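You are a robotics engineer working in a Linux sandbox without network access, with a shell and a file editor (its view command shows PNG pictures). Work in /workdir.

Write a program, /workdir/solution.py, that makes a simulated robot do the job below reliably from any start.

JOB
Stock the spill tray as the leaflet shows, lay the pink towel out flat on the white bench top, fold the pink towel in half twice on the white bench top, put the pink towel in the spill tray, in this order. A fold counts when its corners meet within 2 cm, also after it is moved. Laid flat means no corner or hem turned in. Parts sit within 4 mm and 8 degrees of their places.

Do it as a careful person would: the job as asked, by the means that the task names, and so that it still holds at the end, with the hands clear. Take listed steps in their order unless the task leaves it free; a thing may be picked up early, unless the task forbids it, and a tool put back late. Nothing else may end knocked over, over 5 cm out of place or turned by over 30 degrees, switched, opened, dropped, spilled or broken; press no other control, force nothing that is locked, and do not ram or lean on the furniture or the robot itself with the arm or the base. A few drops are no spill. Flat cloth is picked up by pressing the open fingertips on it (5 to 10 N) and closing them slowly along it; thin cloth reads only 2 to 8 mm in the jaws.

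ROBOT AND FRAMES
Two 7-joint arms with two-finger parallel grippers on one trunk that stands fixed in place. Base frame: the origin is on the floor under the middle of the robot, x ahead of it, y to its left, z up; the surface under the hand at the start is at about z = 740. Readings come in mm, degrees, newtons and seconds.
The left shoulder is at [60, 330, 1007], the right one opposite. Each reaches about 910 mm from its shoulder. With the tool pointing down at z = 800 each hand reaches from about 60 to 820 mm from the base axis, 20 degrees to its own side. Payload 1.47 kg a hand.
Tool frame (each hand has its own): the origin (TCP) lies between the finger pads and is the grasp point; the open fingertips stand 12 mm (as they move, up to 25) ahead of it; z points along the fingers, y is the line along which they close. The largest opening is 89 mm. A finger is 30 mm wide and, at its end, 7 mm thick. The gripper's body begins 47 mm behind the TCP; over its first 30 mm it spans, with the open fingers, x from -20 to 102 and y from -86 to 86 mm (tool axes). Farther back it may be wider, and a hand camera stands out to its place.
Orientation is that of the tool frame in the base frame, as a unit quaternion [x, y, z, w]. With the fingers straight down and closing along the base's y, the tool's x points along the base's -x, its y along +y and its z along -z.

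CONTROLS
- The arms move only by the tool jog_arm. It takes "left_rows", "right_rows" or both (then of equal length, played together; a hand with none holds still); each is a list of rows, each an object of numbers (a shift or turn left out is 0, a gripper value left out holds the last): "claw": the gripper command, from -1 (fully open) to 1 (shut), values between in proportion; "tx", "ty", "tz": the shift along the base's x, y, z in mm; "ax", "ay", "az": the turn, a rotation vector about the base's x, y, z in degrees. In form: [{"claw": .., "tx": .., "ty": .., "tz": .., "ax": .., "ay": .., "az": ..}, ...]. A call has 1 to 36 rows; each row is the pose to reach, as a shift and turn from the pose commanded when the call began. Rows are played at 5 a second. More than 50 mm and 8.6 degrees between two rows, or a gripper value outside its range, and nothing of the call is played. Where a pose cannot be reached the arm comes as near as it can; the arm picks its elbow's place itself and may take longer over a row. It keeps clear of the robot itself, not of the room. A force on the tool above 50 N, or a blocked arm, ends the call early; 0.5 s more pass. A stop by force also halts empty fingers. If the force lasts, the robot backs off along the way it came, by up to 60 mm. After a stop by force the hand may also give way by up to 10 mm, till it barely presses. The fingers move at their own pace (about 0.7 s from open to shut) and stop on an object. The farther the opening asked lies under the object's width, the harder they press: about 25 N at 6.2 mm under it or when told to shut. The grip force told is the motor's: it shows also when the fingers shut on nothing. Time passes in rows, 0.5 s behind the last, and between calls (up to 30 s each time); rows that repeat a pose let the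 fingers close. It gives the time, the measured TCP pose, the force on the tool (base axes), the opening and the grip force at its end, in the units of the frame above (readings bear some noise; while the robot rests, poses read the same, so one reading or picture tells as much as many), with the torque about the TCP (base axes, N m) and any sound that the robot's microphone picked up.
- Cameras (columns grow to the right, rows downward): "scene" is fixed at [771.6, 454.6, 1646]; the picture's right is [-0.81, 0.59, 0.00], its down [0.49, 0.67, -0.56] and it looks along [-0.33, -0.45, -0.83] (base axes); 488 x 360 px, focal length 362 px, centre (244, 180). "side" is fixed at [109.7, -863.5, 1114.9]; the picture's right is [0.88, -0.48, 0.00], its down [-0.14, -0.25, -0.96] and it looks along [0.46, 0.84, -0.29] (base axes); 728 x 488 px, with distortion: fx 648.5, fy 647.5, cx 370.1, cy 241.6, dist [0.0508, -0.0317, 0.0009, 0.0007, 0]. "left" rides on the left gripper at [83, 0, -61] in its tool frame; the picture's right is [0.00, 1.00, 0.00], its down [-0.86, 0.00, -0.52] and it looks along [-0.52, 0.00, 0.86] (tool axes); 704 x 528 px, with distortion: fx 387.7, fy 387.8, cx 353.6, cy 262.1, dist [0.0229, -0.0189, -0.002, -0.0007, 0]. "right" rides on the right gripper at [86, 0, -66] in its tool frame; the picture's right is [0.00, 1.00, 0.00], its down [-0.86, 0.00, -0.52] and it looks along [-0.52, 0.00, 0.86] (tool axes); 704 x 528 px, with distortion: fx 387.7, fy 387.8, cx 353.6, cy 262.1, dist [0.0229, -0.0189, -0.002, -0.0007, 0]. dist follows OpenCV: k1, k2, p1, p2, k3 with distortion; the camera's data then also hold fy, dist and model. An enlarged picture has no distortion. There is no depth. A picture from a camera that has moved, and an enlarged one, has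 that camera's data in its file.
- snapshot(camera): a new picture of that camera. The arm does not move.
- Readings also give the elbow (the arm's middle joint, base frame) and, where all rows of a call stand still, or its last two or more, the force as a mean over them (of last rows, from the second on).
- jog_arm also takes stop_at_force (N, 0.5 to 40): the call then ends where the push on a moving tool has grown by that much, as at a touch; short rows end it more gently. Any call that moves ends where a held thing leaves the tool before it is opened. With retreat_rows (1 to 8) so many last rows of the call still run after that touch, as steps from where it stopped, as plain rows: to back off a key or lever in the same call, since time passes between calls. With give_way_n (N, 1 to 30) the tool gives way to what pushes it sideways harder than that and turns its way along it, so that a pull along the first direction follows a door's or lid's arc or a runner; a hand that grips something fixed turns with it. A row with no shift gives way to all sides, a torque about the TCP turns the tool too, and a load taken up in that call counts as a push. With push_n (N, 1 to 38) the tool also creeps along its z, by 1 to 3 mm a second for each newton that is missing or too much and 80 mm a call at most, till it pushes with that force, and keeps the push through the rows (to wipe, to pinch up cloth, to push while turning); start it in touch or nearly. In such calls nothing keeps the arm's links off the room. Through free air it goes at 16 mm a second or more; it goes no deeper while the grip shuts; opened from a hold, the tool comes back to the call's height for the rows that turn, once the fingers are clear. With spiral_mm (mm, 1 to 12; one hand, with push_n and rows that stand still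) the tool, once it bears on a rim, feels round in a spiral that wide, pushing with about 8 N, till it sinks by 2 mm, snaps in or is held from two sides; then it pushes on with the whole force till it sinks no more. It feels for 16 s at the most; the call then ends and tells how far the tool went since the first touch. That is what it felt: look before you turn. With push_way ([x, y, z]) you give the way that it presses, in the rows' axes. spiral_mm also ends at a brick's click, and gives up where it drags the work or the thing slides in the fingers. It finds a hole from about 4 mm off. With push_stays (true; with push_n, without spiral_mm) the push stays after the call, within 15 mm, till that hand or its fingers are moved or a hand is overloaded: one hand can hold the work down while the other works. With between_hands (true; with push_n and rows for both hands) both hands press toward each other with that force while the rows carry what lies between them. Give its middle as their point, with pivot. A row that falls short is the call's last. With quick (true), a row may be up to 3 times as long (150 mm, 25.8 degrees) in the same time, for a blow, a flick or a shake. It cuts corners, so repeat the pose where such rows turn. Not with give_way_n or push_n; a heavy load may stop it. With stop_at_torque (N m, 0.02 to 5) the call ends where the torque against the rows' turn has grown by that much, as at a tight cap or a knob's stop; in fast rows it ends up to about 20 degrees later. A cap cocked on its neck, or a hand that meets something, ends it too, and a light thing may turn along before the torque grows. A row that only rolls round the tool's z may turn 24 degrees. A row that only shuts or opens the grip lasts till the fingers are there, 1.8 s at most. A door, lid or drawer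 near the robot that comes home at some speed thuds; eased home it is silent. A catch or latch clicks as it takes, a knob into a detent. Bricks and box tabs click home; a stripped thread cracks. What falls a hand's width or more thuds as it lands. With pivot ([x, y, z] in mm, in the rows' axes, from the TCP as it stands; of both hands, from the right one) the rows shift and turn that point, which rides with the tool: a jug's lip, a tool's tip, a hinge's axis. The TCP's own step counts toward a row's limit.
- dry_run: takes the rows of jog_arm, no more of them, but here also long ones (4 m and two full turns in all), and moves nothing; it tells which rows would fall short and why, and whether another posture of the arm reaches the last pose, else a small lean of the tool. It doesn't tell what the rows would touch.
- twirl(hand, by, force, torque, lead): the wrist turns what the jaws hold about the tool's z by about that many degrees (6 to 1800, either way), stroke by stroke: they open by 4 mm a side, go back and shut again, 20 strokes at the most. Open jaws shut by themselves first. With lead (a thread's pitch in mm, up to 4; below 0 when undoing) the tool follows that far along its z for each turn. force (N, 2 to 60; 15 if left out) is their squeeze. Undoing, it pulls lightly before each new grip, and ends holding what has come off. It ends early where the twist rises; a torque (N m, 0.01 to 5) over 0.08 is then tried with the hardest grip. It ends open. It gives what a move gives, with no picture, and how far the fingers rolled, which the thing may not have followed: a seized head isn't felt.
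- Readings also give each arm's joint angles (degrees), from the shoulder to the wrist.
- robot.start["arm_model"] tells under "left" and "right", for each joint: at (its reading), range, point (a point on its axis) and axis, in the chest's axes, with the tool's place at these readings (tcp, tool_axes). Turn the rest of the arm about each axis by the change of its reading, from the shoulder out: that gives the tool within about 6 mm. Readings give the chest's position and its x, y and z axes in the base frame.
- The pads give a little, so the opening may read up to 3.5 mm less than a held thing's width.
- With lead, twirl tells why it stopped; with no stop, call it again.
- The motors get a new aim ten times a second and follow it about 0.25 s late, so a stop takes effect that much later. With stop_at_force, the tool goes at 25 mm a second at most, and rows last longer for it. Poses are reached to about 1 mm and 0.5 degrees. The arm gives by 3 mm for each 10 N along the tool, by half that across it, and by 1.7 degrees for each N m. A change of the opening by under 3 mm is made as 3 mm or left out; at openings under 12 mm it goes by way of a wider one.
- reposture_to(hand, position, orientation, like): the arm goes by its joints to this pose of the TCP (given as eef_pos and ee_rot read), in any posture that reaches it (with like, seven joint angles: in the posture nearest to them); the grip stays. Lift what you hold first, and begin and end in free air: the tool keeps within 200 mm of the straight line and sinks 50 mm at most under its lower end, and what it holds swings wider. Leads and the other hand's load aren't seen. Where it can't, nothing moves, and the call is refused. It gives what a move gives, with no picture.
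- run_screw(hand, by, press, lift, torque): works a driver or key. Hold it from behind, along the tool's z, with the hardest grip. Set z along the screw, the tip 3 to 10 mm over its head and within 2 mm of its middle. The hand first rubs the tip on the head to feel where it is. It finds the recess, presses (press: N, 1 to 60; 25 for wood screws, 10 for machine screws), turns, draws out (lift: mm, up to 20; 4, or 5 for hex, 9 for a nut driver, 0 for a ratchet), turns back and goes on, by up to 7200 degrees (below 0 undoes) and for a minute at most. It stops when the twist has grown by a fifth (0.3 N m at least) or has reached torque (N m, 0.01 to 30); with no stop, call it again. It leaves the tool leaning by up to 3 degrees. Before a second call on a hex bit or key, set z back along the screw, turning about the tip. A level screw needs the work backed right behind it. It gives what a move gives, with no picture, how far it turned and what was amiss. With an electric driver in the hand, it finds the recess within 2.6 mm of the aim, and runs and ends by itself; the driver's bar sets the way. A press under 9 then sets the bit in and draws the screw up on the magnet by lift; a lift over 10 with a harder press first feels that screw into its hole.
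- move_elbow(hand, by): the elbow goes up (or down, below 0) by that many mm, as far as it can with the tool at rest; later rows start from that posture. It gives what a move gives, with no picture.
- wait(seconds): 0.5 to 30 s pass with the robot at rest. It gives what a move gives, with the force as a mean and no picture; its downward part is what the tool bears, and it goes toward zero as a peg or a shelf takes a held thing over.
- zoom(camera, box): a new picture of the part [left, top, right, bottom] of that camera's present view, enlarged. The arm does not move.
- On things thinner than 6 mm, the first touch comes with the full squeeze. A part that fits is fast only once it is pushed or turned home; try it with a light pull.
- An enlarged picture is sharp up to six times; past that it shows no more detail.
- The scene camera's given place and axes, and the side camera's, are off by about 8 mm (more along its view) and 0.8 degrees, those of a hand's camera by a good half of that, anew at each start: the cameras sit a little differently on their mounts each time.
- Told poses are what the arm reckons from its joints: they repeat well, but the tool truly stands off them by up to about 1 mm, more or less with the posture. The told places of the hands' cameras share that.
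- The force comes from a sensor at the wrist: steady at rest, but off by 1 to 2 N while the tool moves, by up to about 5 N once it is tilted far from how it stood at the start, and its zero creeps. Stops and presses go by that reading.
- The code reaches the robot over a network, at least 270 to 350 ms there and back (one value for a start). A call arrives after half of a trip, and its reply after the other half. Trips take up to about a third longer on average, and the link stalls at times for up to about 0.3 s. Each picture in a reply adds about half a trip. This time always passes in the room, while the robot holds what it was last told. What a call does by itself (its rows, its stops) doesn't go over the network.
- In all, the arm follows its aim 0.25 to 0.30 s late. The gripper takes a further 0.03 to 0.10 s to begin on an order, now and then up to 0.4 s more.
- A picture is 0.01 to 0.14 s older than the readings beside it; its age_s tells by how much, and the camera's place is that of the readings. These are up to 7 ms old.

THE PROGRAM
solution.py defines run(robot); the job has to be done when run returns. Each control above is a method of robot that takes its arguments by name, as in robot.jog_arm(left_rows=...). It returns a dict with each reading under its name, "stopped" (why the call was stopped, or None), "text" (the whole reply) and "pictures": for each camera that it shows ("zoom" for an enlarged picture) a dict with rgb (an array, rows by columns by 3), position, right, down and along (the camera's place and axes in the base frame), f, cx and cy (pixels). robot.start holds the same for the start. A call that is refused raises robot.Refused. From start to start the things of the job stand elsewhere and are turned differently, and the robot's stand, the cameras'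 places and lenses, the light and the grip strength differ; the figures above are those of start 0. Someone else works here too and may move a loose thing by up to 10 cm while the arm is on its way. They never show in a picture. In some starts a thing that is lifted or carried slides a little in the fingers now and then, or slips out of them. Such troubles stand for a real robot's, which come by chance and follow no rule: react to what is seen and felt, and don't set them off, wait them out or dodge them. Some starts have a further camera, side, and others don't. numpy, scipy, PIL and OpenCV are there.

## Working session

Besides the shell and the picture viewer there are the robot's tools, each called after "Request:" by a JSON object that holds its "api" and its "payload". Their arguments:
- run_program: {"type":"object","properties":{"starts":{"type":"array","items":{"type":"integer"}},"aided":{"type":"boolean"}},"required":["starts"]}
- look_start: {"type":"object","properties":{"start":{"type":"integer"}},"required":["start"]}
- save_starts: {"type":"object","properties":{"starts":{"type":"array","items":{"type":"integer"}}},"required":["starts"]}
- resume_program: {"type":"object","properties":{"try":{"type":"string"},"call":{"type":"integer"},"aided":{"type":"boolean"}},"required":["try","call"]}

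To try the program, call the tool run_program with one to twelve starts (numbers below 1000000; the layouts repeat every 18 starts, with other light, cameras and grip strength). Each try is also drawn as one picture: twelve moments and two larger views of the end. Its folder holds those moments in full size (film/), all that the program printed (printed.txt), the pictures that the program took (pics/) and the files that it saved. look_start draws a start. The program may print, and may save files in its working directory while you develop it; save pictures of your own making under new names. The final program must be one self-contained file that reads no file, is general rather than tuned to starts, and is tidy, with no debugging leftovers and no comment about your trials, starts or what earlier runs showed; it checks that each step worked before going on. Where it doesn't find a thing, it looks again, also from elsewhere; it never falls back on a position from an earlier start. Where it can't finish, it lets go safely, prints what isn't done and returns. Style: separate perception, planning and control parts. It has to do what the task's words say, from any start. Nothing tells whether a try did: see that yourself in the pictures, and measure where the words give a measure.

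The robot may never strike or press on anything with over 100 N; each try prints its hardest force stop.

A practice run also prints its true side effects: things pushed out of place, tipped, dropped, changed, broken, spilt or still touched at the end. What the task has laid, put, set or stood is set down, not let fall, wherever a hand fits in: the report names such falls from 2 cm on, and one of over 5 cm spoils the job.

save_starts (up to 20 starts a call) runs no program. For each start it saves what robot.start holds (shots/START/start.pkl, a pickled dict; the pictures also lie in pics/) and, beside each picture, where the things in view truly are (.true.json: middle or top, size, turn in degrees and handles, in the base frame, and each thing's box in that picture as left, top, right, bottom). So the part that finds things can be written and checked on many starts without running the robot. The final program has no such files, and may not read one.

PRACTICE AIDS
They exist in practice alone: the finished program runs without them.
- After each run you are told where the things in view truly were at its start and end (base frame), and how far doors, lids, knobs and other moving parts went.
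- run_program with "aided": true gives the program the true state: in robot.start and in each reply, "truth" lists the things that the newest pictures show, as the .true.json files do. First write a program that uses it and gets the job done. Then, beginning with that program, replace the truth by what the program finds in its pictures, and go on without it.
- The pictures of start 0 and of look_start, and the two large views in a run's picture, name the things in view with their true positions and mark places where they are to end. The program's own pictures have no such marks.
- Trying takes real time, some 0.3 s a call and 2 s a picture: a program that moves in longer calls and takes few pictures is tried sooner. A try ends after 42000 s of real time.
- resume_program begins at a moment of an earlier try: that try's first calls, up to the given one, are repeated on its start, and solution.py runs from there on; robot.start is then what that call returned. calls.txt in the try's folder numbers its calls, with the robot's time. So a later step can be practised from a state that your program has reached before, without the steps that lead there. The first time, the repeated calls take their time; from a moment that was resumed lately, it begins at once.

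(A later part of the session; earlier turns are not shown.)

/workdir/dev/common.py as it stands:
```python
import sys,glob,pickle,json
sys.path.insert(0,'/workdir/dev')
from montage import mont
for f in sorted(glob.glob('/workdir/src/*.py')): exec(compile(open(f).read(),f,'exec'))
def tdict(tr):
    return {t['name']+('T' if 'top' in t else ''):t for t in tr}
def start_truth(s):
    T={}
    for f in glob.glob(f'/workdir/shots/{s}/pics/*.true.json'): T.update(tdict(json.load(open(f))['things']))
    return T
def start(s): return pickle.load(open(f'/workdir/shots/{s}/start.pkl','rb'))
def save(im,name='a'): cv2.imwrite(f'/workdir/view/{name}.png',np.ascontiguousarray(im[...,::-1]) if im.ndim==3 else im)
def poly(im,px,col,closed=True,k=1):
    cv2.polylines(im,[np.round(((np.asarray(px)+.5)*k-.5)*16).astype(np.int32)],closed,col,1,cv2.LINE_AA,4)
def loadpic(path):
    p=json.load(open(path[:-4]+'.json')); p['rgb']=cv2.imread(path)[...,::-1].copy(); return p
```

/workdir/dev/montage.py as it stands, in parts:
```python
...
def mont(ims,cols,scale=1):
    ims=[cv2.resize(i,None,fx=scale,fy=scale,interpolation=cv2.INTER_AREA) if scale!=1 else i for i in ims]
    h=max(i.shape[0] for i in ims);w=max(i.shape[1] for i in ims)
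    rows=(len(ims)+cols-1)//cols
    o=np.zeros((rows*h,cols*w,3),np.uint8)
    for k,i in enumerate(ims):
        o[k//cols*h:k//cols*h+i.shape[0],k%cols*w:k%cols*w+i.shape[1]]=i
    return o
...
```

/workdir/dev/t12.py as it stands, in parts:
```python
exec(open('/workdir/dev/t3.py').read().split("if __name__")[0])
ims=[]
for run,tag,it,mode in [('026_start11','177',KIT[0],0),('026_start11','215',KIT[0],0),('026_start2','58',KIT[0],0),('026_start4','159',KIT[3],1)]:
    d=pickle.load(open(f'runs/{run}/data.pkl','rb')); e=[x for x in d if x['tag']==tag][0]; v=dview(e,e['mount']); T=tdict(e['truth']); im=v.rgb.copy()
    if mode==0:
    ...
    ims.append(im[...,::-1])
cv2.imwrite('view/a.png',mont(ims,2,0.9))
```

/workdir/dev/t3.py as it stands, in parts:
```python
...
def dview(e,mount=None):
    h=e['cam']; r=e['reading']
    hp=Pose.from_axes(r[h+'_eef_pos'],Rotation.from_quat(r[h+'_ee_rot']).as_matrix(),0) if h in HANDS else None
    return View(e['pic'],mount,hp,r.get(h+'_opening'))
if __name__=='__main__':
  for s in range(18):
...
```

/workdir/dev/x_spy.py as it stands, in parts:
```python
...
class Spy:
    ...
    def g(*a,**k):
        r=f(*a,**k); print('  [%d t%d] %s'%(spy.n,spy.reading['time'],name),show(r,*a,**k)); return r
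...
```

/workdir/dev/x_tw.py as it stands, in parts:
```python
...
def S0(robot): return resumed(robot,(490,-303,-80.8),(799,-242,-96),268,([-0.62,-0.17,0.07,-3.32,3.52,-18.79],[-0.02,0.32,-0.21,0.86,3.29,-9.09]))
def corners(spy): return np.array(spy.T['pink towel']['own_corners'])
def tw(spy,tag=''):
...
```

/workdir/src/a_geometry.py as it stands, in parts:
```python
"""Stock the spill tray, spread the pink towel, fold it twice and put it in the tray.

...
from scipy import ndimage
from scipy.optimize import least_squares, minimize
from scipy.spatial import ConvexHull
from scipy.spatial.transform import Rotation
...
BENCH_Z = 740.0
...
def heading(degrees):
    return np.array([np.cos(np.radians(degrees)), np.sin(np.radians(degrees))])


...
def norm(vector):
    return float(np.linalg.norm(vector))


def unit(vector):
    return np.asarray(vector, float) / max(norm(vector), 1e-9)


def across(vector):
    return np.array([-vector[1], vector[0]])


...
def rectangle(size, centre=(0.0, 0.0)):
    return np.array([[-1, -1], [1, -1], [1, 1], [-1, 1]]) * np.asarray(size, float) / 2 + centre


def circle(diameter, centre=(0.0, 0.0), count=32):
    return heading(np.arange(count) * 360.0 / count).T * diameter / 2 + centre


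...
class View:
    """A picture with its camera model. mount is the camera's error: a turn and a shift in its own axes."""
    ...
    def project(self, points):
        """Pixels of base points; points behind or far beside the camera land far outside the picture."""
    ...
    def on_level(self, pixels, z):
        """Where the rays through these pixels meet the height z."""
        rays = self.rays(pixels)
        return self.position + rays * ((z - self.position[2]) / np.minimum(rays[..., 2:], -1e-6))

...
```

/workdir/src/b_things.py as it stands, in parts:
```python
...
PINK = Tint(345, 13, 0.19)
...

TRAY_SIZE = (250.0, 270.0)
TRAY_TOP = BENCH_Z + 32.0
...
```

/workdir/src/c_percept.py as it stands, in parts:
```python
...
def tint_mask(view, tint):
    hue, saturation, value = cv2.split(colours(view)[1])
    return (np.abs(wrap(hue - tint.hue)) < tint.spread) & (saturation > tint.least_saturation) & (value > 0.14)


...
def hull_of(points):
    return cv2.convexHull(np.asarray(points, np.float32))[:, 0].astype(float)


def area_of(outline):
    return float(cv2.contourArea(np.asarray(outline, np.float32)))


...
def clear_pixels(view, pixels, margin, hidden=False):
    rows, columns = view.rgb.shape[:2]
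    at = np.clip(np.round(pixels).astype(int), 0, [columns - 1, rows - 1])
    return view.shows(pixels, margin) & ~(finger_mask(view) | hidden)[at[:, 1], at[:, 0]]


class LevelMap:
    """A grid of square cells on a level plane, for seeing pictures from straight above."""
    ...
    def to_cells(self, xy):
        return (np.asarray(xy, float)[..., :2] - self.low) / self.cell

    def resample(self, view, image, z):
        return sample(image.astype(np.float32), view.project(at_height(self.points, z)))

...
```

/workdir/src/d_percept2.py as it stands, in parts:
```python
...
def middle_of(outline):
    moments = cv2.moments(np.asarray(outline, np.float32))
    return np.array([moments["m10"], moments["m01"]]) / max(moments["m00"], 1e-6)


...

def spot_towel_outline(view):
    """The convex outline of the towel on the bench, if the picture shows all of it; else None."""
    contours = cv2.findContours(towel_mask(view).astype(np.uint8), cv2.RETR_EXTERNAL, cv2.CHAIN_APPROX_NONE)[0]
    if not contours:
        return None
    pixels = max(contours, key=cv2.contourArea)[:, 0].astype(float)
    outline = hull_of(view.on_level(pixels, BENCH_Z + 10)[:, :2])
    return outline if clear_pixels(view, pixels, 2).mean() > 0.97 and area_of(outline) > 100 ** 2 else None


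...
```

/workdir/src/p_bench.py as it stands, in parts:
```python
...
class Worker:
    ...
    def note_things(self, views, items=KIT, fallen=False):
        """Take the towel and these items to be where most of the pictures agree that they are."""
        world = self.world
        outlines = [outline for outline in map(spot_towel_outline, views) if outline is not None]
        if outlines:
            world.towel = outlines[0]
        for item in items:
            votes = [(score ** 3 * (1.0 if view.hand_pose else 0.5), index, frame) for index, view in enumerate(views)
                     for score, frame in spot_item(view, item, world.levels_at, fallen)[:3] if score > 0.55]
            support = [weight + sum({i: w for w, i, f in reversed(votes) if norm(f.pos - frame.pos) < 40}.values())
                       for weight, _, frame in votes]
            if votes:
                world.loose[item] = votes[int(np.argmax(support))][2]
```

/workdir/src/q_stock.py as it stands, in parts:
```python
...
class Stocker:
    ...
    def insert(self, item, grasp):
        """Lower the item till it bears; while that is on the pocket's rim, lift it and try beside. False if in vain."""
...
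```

```bash
cd /workdir && grep -h -E "^END|Trouble|FELL" runs/027_*/log.txt | tr '\n' ';'; cat > dev/t13.py <<'EOF'
exec(open('/workdir/dev/t3.py').read().split("if __name__")[0])
ims=[]
runs=sorted(glob.glob('runs/027_start*'))+['runs/026_start%d'%k for k in (1,3,4,6,12)]
for run in runs:
    d=pickle.load(open(f'{run}/data.pkl','rb')); e=d[-2]; v=dview(e,e['mount']); T=tdict(e['truth']); t=T['pink towel']
    m=np.array(t['centre'][:2]); g=LevelMap(m-200,m+200,1.0); im=g.resample(v,v.rgb,745).astype(np.uint8)
    for k,c in enumerate(t['own_corners']):
        p=g.to_cells(v.on_level(v.project(np.array(c)),745)); cv2.circle(im,tuple(p.astype(int)),3,(0,0,255),-1); cv2.putText(im,str(k),tuple(p.astype(int)+4),0,0.5,(0,0,255),1)
    cv2.putText(im,run[-7:],(5,20),0,0.6,(255,0,0),1)
    ims.append(im[...,::-1])
cv2.imwrite('view/a.png',mont(ims,5,0.8))
EOF
python3 dev/t13.py
```

```text
END 219;END 171;END 156;END 191;END 227;END 183;END 217;END 238;END 182;END 187;END 247;END 177;
```

View /workdir/view/a.png

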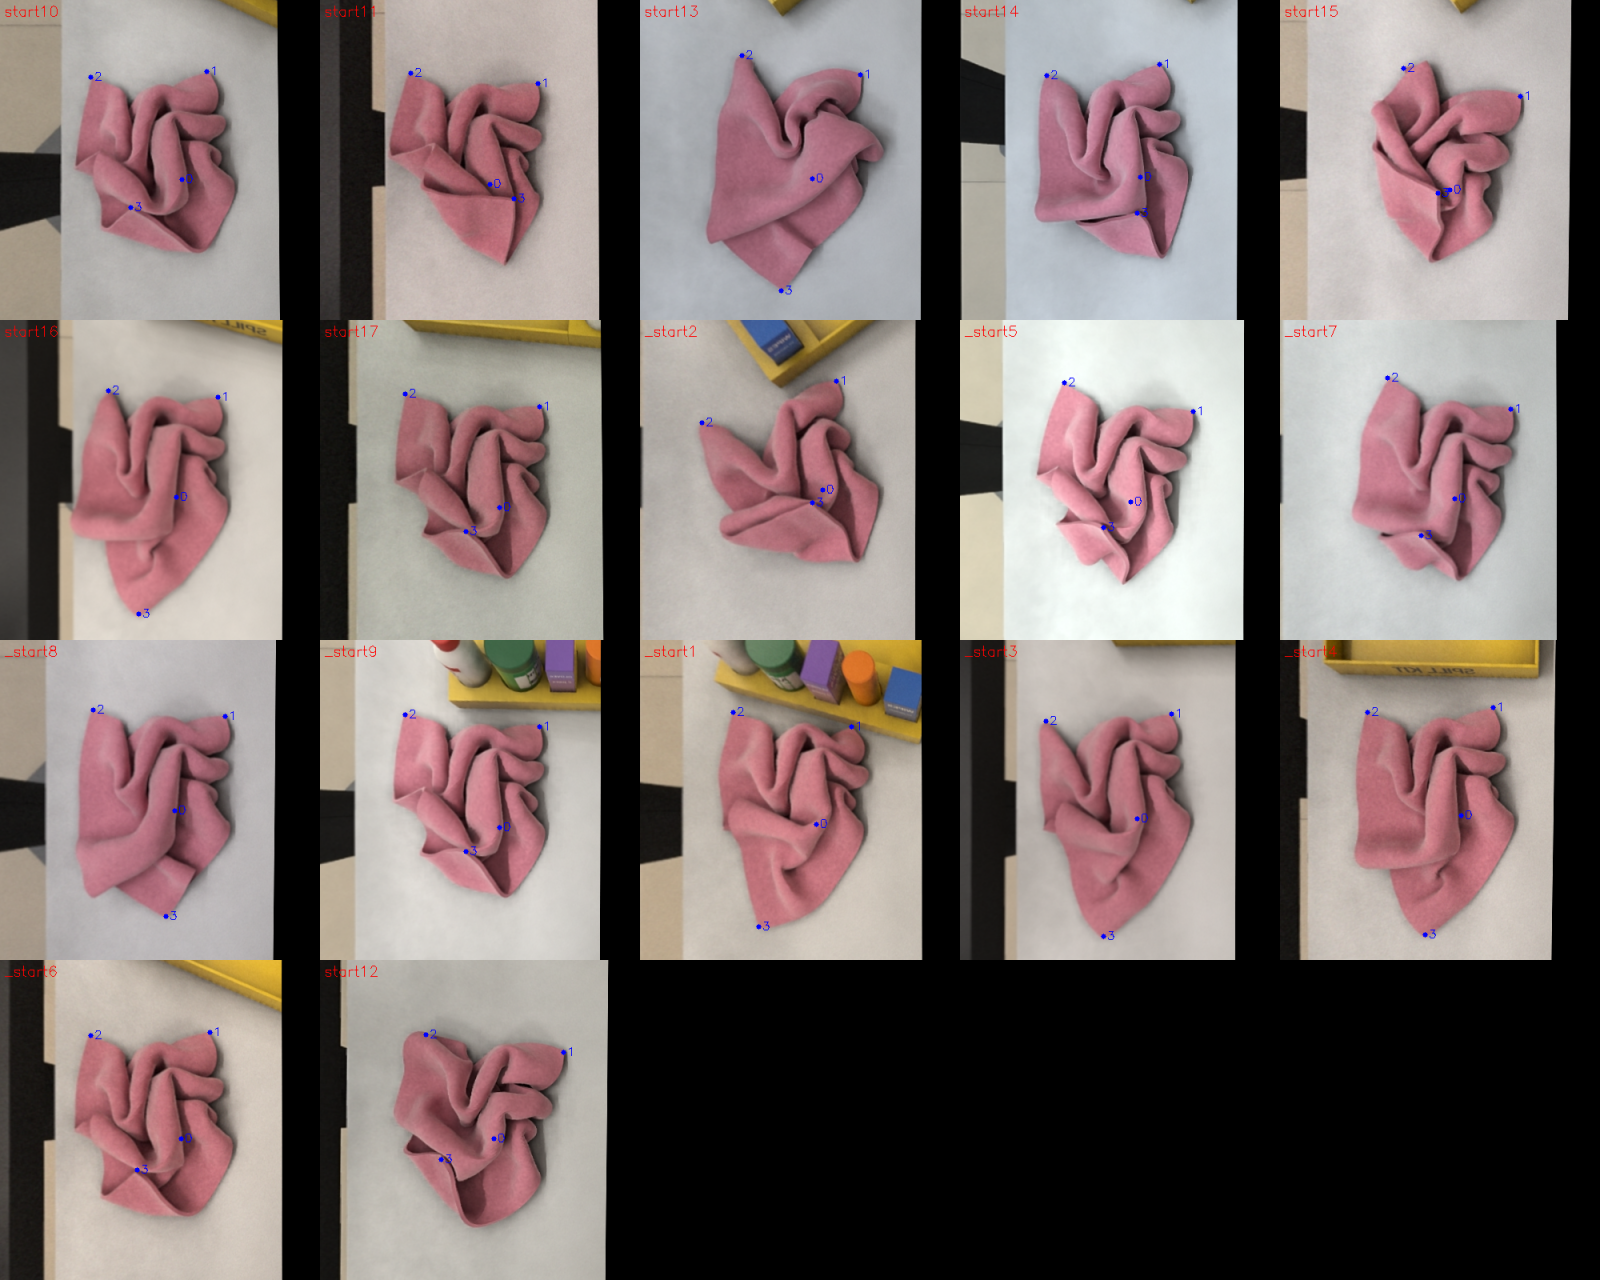

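```bash
cd /workdir && grep -v "^  " runs/006_start0/log.txt 2>/dev/null | cut -c1-150 | sed -n 8,24p || true; cat runs/010_start0/log.txt | cut -c1-170 | tail -12; python3 - <<'EOF'
exec(open('/workdir/dev/t3.py').read().split("if __name__")[0])
ims=[]
for s in (0,2,9,11,14,15):
    try: st=start(s)
    except Exception as e: print(s,e); continue
    v=View(st['pictures']['scene']); g=LevelMap((150,-800),(1100,800),2.5); im=g.resample(v,v.rgb,740).astype(np.uint8)
    for x in range(200,1100,200): poly(im,g.to_cells([[x,-800],[x,800]]),(0,0,255),False)
    for y in range(-600,800,200): poly(im,g.to_cells([[150,y],[1100,y]]),(0,0,255),False)
    ims.append(im[...,::-1])
cv2.imwrite('view/a.png',mont(ims,6,0.7))
EOF
```

```text
[20]  [[465, 255, 863], [473, -55, 899], [468, -47, 1105], [473, 254, 1089]] sides [226. 312. 206. 301.] open 0.23 top 1118.0 t 393.5
[ 0.1  0.  -0.2] [ 0.2  0.5 -0.5] 3.3 5.3
[21]  [[472, 257, 862], [476, -63, 900], [468, -50, 1106], [473, 257, 1089]] sides [227. 322. 207. 308.] open 0.23 top 1119.0 t 396.1
268.0 [-0.  -0.1 -0.2] [-0.1  0.2 -0.2] 3.3 5.3
[22]  [[471, 257, 864], [476, -62, 897], [468, -55, 1105], [473, 261, 1091]] sides [227. 321. 208. 316.] open 0.23 top 1118.0 t 397.5
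276.0 [-0.  -0.1 -0.2] [-0.2 -0.  -0.3] 3.3 5.3
[23]  [[471, 256, 860], [477, -68, 899], [469, -58, 1106], [473, 265, 1089]] sides [229. 326. 207. 323.] open 0.23 top 1119.0 t 399.0
284.0 [-0.  -0.  -0.1] [-0.1  0.3 -0.2] 3.3 5.3
[24]  [[473, 261, 860], [478, -71, 898], [468, -63, 1106], [472, 270, 1090]] sides [230. 334. 208. 333.] open 0.23 top 1118.0 t 400.5
292.0 [ 0.   0.  -0.1] [-0.2  0.2 -0.3] 3.3 5.3
[25]  [[470, 258, 860], [478, -74, 896], [468, -66, 1104], [473, 273, 1089]] sides [230. 334. 208. 339.] open 0.22 top 1117.0 t 402.0
300.0 [ 0.  -0.1 -0.1] [-0.   0.2 -0.1] 3.3 5.3
[30]  [[585, 285, 743], [585, -91, 744], [339, -67, 766], [342, 273, 750]] sides [243. 376. 248. 340.] open 0.85 top 779.0 t 409.5
[32]  [[590, 284, 743], [596, -92, 744], [324, -81, 744], [336, 277, 743]] sides [254. 376. 272. 358.] open 0.93 top 762.0 t 413.2
[37]  [[590, 284, 743], [596, -92, 744], [324, -81, 744], [336, 277, 743]] sides [254. 376. 272. 358.] open 0.93 top 762.0 t 424.8
REAL 231 {'snapshot': 24, 'jog_arm': 188, 'zoom': 16, 'reposture_to': 3} 17 pics
pinch right [577.3, -47.0, 767.7] 1.1 24.6 [0.2, 0.3, 7.4] None
pinch left [576.9, 301.7, 768.7] 4.0 24.6 [0.9, -2.9, 6.0] None
  [19] stopped: stopped in row 5 (right hand): the held thing left the tool; the commanded pose is now the
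Traceback (most recent call last):
  File "solution.py", line 1337, in run
    go(rig,{h:a[:7] for h,a in A.items()},speed=120); zoom_on(rig,'side',[470,0,800],130); tw(spy)
    ~~^^^^^^^^^^^^^^^^^^^^^^^^^^^^^^^^^^^^^^^^^^^^^^
  File "solution.py", line 1305, in go
    if s: raise Trouble(s+str({a:b for a,b in rig.reading.items() if 'reach' in a or 'joint a' in a}))
          ^^^^^^^^^^^^^^^^^^^^^^^^^^^^^^^^^^^^^^^^^^^^^^^^^^^^^^^^^^^^^^^^^^^^^^^^^^^^^^^^^^^^^^^^^^^^
<run_path>.Trouble: stopped in row 5 (right hand): the held thing left the tool; the commanded pose is now the measured one{'left_joint angles': [28.3, 15.9, -25.8, 123.6
REAL 164 {'snapshot': 8, 'reposture_to': 4, 'jog_arm': 151, 'zoom': 1} 4 pics
```

View /workdir/view/a.png

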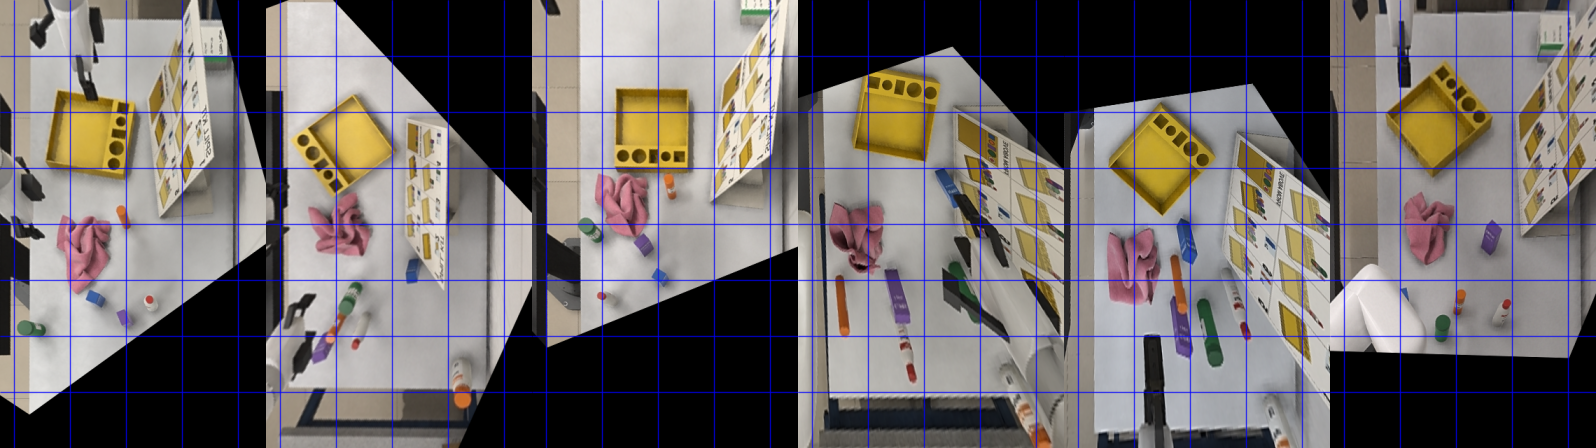

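```bash
cd /workdir && ls runs | tr '\n' ' ' | cut -c1-400; for r in 007 008 009; do echo $r; grep -v "^  " runs/${r}_start0/log.txt 2>/dev/null | grep -E "^[0-9]{3}|pinch|open" | cut -c1-150 | head -16; done
```

```text
002_start0 003_start0 003_start4 003_start8 004_start0 004_start8 005_start0 005_start1 005_start2 005_start3 005_start4 005_start5 006_start0 007_start0 008_start0 009_start0 010_start0 011_start0 012_start0 013_start0 014_start0 015_start0 016_start0 017_start0 018_start0 019_start0 020_start0 021_start0 022_start0 023_start0 024_start0 025_start0 026_start1 026_start10 026_start11 026_start12 0
007
[2]  [[590, 284, 743], [596, -92, 744], [324, -81, 744], [336, 277, 743]] sides [254. 376. 272. 358.] open 0.93 top 762.0 t 424.8
pinch right [337.8, -67.4, 767.7] 5.3 15.5 [-0.1, 0.7, 5.7] None
pinch left [350.9, 263.3, 767.4] 4.4 24.3 [-2.1, -1.5, 11.1] None
[9]  [[472, 292, 828], [491, -72, 829], [468, -62, 1070], [463, 286, 1069]] sides [241. 364. 242. 348.] open 0.17 top 1070.0 t 450.1
326.0 [-0.  -0.4 -0.2] [-0.3  0.5 -0.1] 4.4 5.3
332.0 [ 0.1 -2.  -0. ] [-0.2  2.1 -0.1] 4.4 5.3
338.0 [ 0.1 -4.5 -0.1] [-0.3  4.5  0. ] 4.4 5.3
[13]  [[488, 293, 829], [509, -72, 830], [469, -68, 1073], [465, 291, 1072]] sides [244. 366. 246. 359.] open 0.16 top 1073.0 t 455.1
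[17] flat [[631, 277, 743], [644, -68, 743], [561, -52, 743], [590, 296, 777]] sides [ 57. 345.  85. 351.] open 0.31 top 794.0 t 462.0
pinch right [632.1, -49.7, 775.5] 7.9 16.9 [-0.2, 1.0, 7.0] None
pinch left [620.9, 258.5, 773.5] 15.6 21.0 [-0.8, -0.9, 6.7] None
[26]  [[604, 297, 802], [655, -57, 744], [566, -62, 799], [597, 303, 836]] sides [ 35. 362. 105. 368.] open 0.26 top 875.0 t 487.6
[28]  [[618, 307, 743], [640, -56, 745], [530, -51, 743], [590, 309, 747]] sides [ 28. 364. 110. 365.] open 0.31 top 789.0 t 490.4
[32]  [[634, 307, 743], [652, -47, 745], [505, -36, 743], [584, 309, 746]] sides [ 50. 354. 147. 354.] open 0.35 top 791.0 t 494.5
[34] fold1 [[644, 305, 743], [655, -47, 745], [503, -35, 743], [588, 309, 746]] sides [ 56. 352. 152. 354.] open 0.36 top 791.0 t 496.5
[39]  [[644, 305, 743], [655, -47, 745], [503, -35, 743], [588, 309, 746]] sides [ 56. 352. 152. 354.] open 0.36 top 791.0 t 509.4
008
[2]  [[590, 284, 743], [596, -92, 744], [324, -81, 744], [336, 277, 743]] sides [254. 376. 272. 358.] open 0.93 top 762.0 t 424.8
pinch right [337.8, -67.3, 767.8] 5.3 15.2 [0.6, -0.6, 6.1] None
pinch left [351.0, 263.1, 768.0] 4.4 24.6 [-0.4, -2.2, 7.0] None
326.0 [ 0.1 -0.7 -0.2] [-0.1  0.8 -0.1] 4.4 5.3
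332.0 [ 0.1 -2.1 -0.2] [-0.2  2.1 -0.2] 4.4 5.3
[14] flat [[669, 283, 743], [660, -63, 743], [575, -58, 743], [572, 286, 747]] sides [ 97. 346.  85. 344.] open 0.41 top 784.0 t 467.0
pinch right [649.1, -47.3, 773.2] 11.2 25.1 [0.7, 1.3, 7.3] None
pinch left [659.6, 263.3, 771.4] 7.9 24.9 [0.0, -0.6, 7.7] None
[23]  [[610, 285, 803], [614, -68, 839], [612, -66, 743], [576, 297, 745]] sides [ 68. 355.  96. 365.] open 0.26 top 869.0 t 498.2
[25]  [[577, 284, 752], [586, -65, 751], [599, -68, 743], [569, 295, 744]] sides [ 16. 349.  16. 364.] open 0.25 top 783.0 t 501.0
[29]  [[565, 283, 757], [591, -59, 750], [600, -58, 743], [556, 294, 743]] sides [ 20. 343.  11. 355.] open 0.27 top 789.0 t 505.2
[31] fold1 [[569, 284, 763], [595, -68, 759], [609, -59, 743], [554, 293, 743]] sides [ 27. 353.  23. 356.] open 0.34 top 785.0 t 507.3
[36]  [[569, 284, 763], [595, -68, 759], [609, -59, 743], [554, 293, 743]] sides [ 27. 353.  23. 356.] open 0.34 top 785.0 t 521.7
009
[2]  [[590, 284, 743], [596, -92, 744], [324, -81, 744], [336, 277, 743]] sides [254. 376. 272. 358.] open 0.93 top 762.0 t 424.8
pinch right [338.6, -66.3, 767.7] 4.8 24.8 [0.7, -0.4, 6.1] None
pinch left [350.7, 262.7, 767.6] 4.4 24.7 [-0.6, -1.5, 7.0] None
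326.0 [ 0.1 -0.9 -0.1] [-0.   0.9 -0.1] 4.4 4.8
[15] flat [[392, 298, 743], [404, -80, 743], [597, -70, 763], [586, 290, 767]] sides [196. 378. 194. 360.] open 0.84 top 769.0 t 458.9
```

```bash
cd /workdir && python3 - <<'EOF'
import sys; sys.path.insert(0,'/workdir/dev'); from ed import *
# the old towel helpers move to their own part
s=open('src/d_percept2.py').read()
s=s[:s.index('\n\ndef spot_towel_outline')]
open('src/d_percept2.py','w').write(s)
sub('src/b_things.py','''TRAY_SIZE = (250.0, 270.0)''','''TOWEL_LONG, TOWEL_SHORT, TOWEL_LAYER = 376.0, 276.0, 6.0

TRAY_SIZE = (250.0, 270.0)''')
sub('src/a_geometry.py','from scipy.spatial import ConvexHull','from scipy.spatial import ConvexHull, cKDTree')
sub('src/a_geometry.py','from scipy.optimize import least_squares, minimize','from scipy.optimize import least_squares')
sub('src/p_bench.py','''        outlines = [outline for outline in map(spot_towel_outline, views) if outline is not None]
        if outlines:
            world.towel = outlines[0]
''','''        cloths = [cloth for cloth in map(spot_cloth, views) if cloth is not None and cloth.is_whole]
        if cloths:
            world.towel = hull_of(cloths[0].outline)
''')
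EOF
grep -n "minimize" src/*.py
cat > src/e_cloth.py <<'EOF'


# ======================================================================================
# Perception: the towel
# ======================================================================================

OUTLINE_STEP = 2.0


@dataclass(frozen=True)
class Tip:
    """A spot where the towel's outline juts out; doubt grows as it looks less like one of its own corners."""
    xy: np.ndarray
    inward: np.ndarray
    doubt: float


@dataclass(frozen=True)
class Cloth:
    """The towel's outline from above, evenly spaced and anticlockwise; seen is False where it may go on unseen."""
    outline: np.ndarray
    seen: np.ndarray

    @property
    def is_whole(self):
        return self.seen.mean() > 0.985

    @property
    def middle(self):
        return middle_of(self.outline)

    @property
    def cover(self):
        return area_of(self.outline) / (TOWEL_LONG * TOWEL_SHORT)

    def tips(self):
        def angles(length):
            before, after = (np.roll(self.outline, int(side * length / OUTLINE_STEP), 0) - self.outline
                             for side in (1, -1))
            ways = [np.degrees(np.arctan2(leg[:, 1], leg[:, 0])) for leg in (before, after)]
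            return (ways[0] - ways[1]) % 360, ways[1]

        (near, _), (middle, onward), (far, _) = angles(10), angles(28), angles(70)
        peaks = (middle < 140) & (middle == ndimage.minimum_filter1d(middle, 25, mode="wrap")) & self.seen
        doubts = np.maximum(near - 100, 0) / 10 + np.abs(middle - 88) / 20 + np.abs(far - 88) / 30
        return [Tip(self.outline[k], heading(onward[k] + middle[k] / 2), float(doubts[k]))
                for k in np.flatnonzero(peaks)]

    def corners(self):
        """Its four outermost points, anticlockwise, the first two being the ends of a long side."""
        box = cv2.boxPoints(cv2.minAreaRect(self.outline.astype(np.float32)))
        along = unit(max(box[1] - box[0], box[2] - box[1], key=norm))
        return self.outline[np.argmax(self.outline @ (rectangle((2, 2)) @ [along, across(along)]).T, 0)]

    def side_facing(self, way):
        """The corners, beginning with the ends of the side that faces that way."""
        turns = [np.roll(self.corners(), -k, 0) for k in range(4)]
        return max(turns, key=lambda corners: unit(corners[0] + corners[1] - corners[2] - corners[3]) @ way)

    def edge_near(self, xy, outward):
        """The point of the outline that lies on the line through xy in that direction."""
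        offsets = self.outline - xy
        near = (np.abs(offsets @ across(outward)) < 12) & (np.abs(offsets @ outward) < 45)
        return xy + outward * (np.median(offsets[near] @ outward) if near.any() else 0.0)

    def shift_from(self, earlier, around):
        """How far the outline around a spot lies from an earlier one; None if it is not the same there."""
        points = self.outline[self.seen & (np.linalg.norm(self.outline - around, axis=1) < 110)]
        if len(points) < 25:
            return None
        shifts = LevelMap((-16, -16), (17, 17), 1.0).points.reshape(-1, 2)
        misses = np.minimum(cKDTree(earlier.outline).query(points[None] - shifts[:, None])[0], 10).mean(1)
        best = np.argmin(misses + 0.02 * np.linalg.norm(shifts, axis=1))
        return shifts[best] if misses[best] < 5.5 and norm(shifts[best]) < 14 else None


def towel_mask(view):
    mask = cv2.morphologyEx(tint_mask(view, PINK).astype(np.uint8), cv2.MORPH_OPEN, np.ones((2, 2)))
    return cv2.morphologyEx(mask, cv2.MORPH_CLOSE, np.ones((3, 3)))


def spot_cloth(view, thickness=TOWEL_LAYER, level=BENCH_Z):
    """The towel in a picture, or None. Its outline is the foot of its near edges and the top of its far ones."""
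    contours = cv2.findContours(towel_mask(view), cv2.RETR_EXTERNAL, cv2.CHAIN_APPROX_NONE)[0]
    if not contours:
        return None
    pixels = max(contours, key=cv2.contourArea)[:, 0].astype(float)
    feet, tops = (view.on_level(pixels, level + z)[:, :2] for z in (TOWEL_LAYER / 2, thickness - TOWEL_LAYER / 2))
    if not 50 ** 2 < area_of(feet) < 1000 ** 2:
        return None
    onward = ndimage.gaussian_filter1d(feet, 4, axis=0, order=1, mode="wrap")
    points = np.where(((across(onward.T).T * (feet - view.position[:2])).sum(1) < 0)[:, None], tops, feet)
    points = ndimage.gaussian_filter1d(points, 1, axis=0, mode="wrap")
    lengths = np.cumsum(np.linalg.norm(points - np.roll(points, 1, 0), axis=1))
    x, y, seen = (np.interp(np.arange(0, lengths[-1], OUTLINE_STEP), lengths, values, period=lengths[-1])
                  for values in (*points.T, clear_pixels(view, pixels, 2)))
    return Cloth(np.stack([x, y], 1), seen > 0.99)
EOF
cat > dev/t14.py <<'EOF'
exec(open('/workdir/dev/t3.py').read().split("if __name__")[0])
ims=[]
runs=sorted(glob.glob('runs/027_start*'))+['runs/026_start%d'%k for k in (1,3,4,6,12)]
for run in runs:
    d=pickle.load(open(f'{run}/data.pkl','rb')); e=d[-2]; v=dview(e,e['mount']); T=tdict(e['truth']); t=T['pink towel']
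    c=spot_cloth(v); C=np.array(t['own_corners'])
    o=c.outline; sa=(o[:,0]*np.roll(o[:,1],-1)-o[:,1]*np.roll(o[:,0],-1)).sum()
    print(run[-7:],sa>0,c.is_whole,round(c.cover,2),[(int(np.argmin(np.linalg.norm(C[:,:2]-p.xy,axis=1))) if np.linalg.norm(C[:,:2]-p.xy,axis=1).min()<14 else '-',round(p.doubt,1)) for p in sorted(c.tips(),key=lambda p:p.doubt)])
EOF
python3 dev/t14.py
```

```text
start10 True True 0.32 [(2, 0.2), (1, 2.2), ('-', 4.2), ('-', 5.8), ('-', 7.6), ('-', 7.6), ('-', 8.6)]
start11 True True 0.29 [(2, 0.9), ('-', 1.5), (1, 2.3), ('-', 5.5), ('-', 5.8), ('-', 7.9), ('-', 11.2)]
start13 True True 0.4 [(3, 2.1), (1, 2.4), (2, 4.2), ('-', 4.8), ('-', 6.6), ('-', 11.2)]
start14 True True 0.33 [(2, 1.6), (1, 2.7), ('-', 3.3), ('-', 3.7), ('-', 6.1), ('-', 10.2)]
start15 True True 0.29 [('-', 1.9), (1, 3.1), ('-', 4.0), ('-', 6.9), ('-', 6.9), ('-', 7.6)]
start16 True True 0.37 [(2, 1.7), (1, 2.6), (3, 3.1), ('-', 7.5), ('-', 7.9), ('-', 9.9), ('-', 10.5)]
start17 True True 0.31 [(2, 0.7), (1, 2.4), ('-', 4.3), ('-', 4.8), ('-', 6.1), ('-', 8.0), ('-', 9.0)]
_start2 True True 0.31 [(2, 2.1), (1, 3.6), ('-', 4.5), ('-', 6.5), ('-', 7.9), ('-', 9.1), ('-', 10.7)]
_start5 True True 0.3 [(2, 0.9), ('-', 1.4), (1, 2.1), ('-', 5.3), ('-', 6.0), ('-', 7.3), ('-', 7.8), ('-', 9.2), ('-', 11.8), ('-', 11.9)]
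_start7 True True 0.34 [(2, 0.6), (1, 2.7), ('-', 5.1), ('-', 5.9), ('-', 7.8), ('-', 9.0), ('-', 9.7), ('-', 11.3)]
_start8 True True 0.37 [(2, 0.7), (3, 2.5), (1, 2.6), ('-', 2.9), ('-', 6.3), ('-', 8.6)]
_start9 True True 0.31 [(2, 1.2), (1, 1.9), ('-', 4.3), ('-', 5.7), ('-', 5.8), ('-', 8.3), ('-', 9.8), ('-', 12.0)]
_start1 True True 0.35 [(2, 1.4), (3, 2.5), ('-', 3.3), (1, 3.5), ('-', 6.2), ('-', 8.9), ('-', 9.4)]
_start3 True True 0.35 [(2, 2.3), (3, 2.4), (1, 2.6), ('-', 5.7), ('-', 7.6), ('-', 8.7), ('-', 10.7)]
_start4 True True 0.39 [(2, 1.0), (1, 2.1), (3, 2.9), ('-', 6.1), ('-', 6.8), ('-', 8.0)]
_start6 True True 0.33 [(2, 0.4), (1, 2.3), ('-', 4.4), ('-', 6.5), ('-', 7.3), ('-', 8.4), ('-', 9.5)]
start12 True True 0.34 [(1, 2.2), ('-', 5.9), ('-', 6.1), ('-', 6.4), ('-', 8.0), ('-', 8.4), ('-', 9.5), ('-', 9.9)]
```

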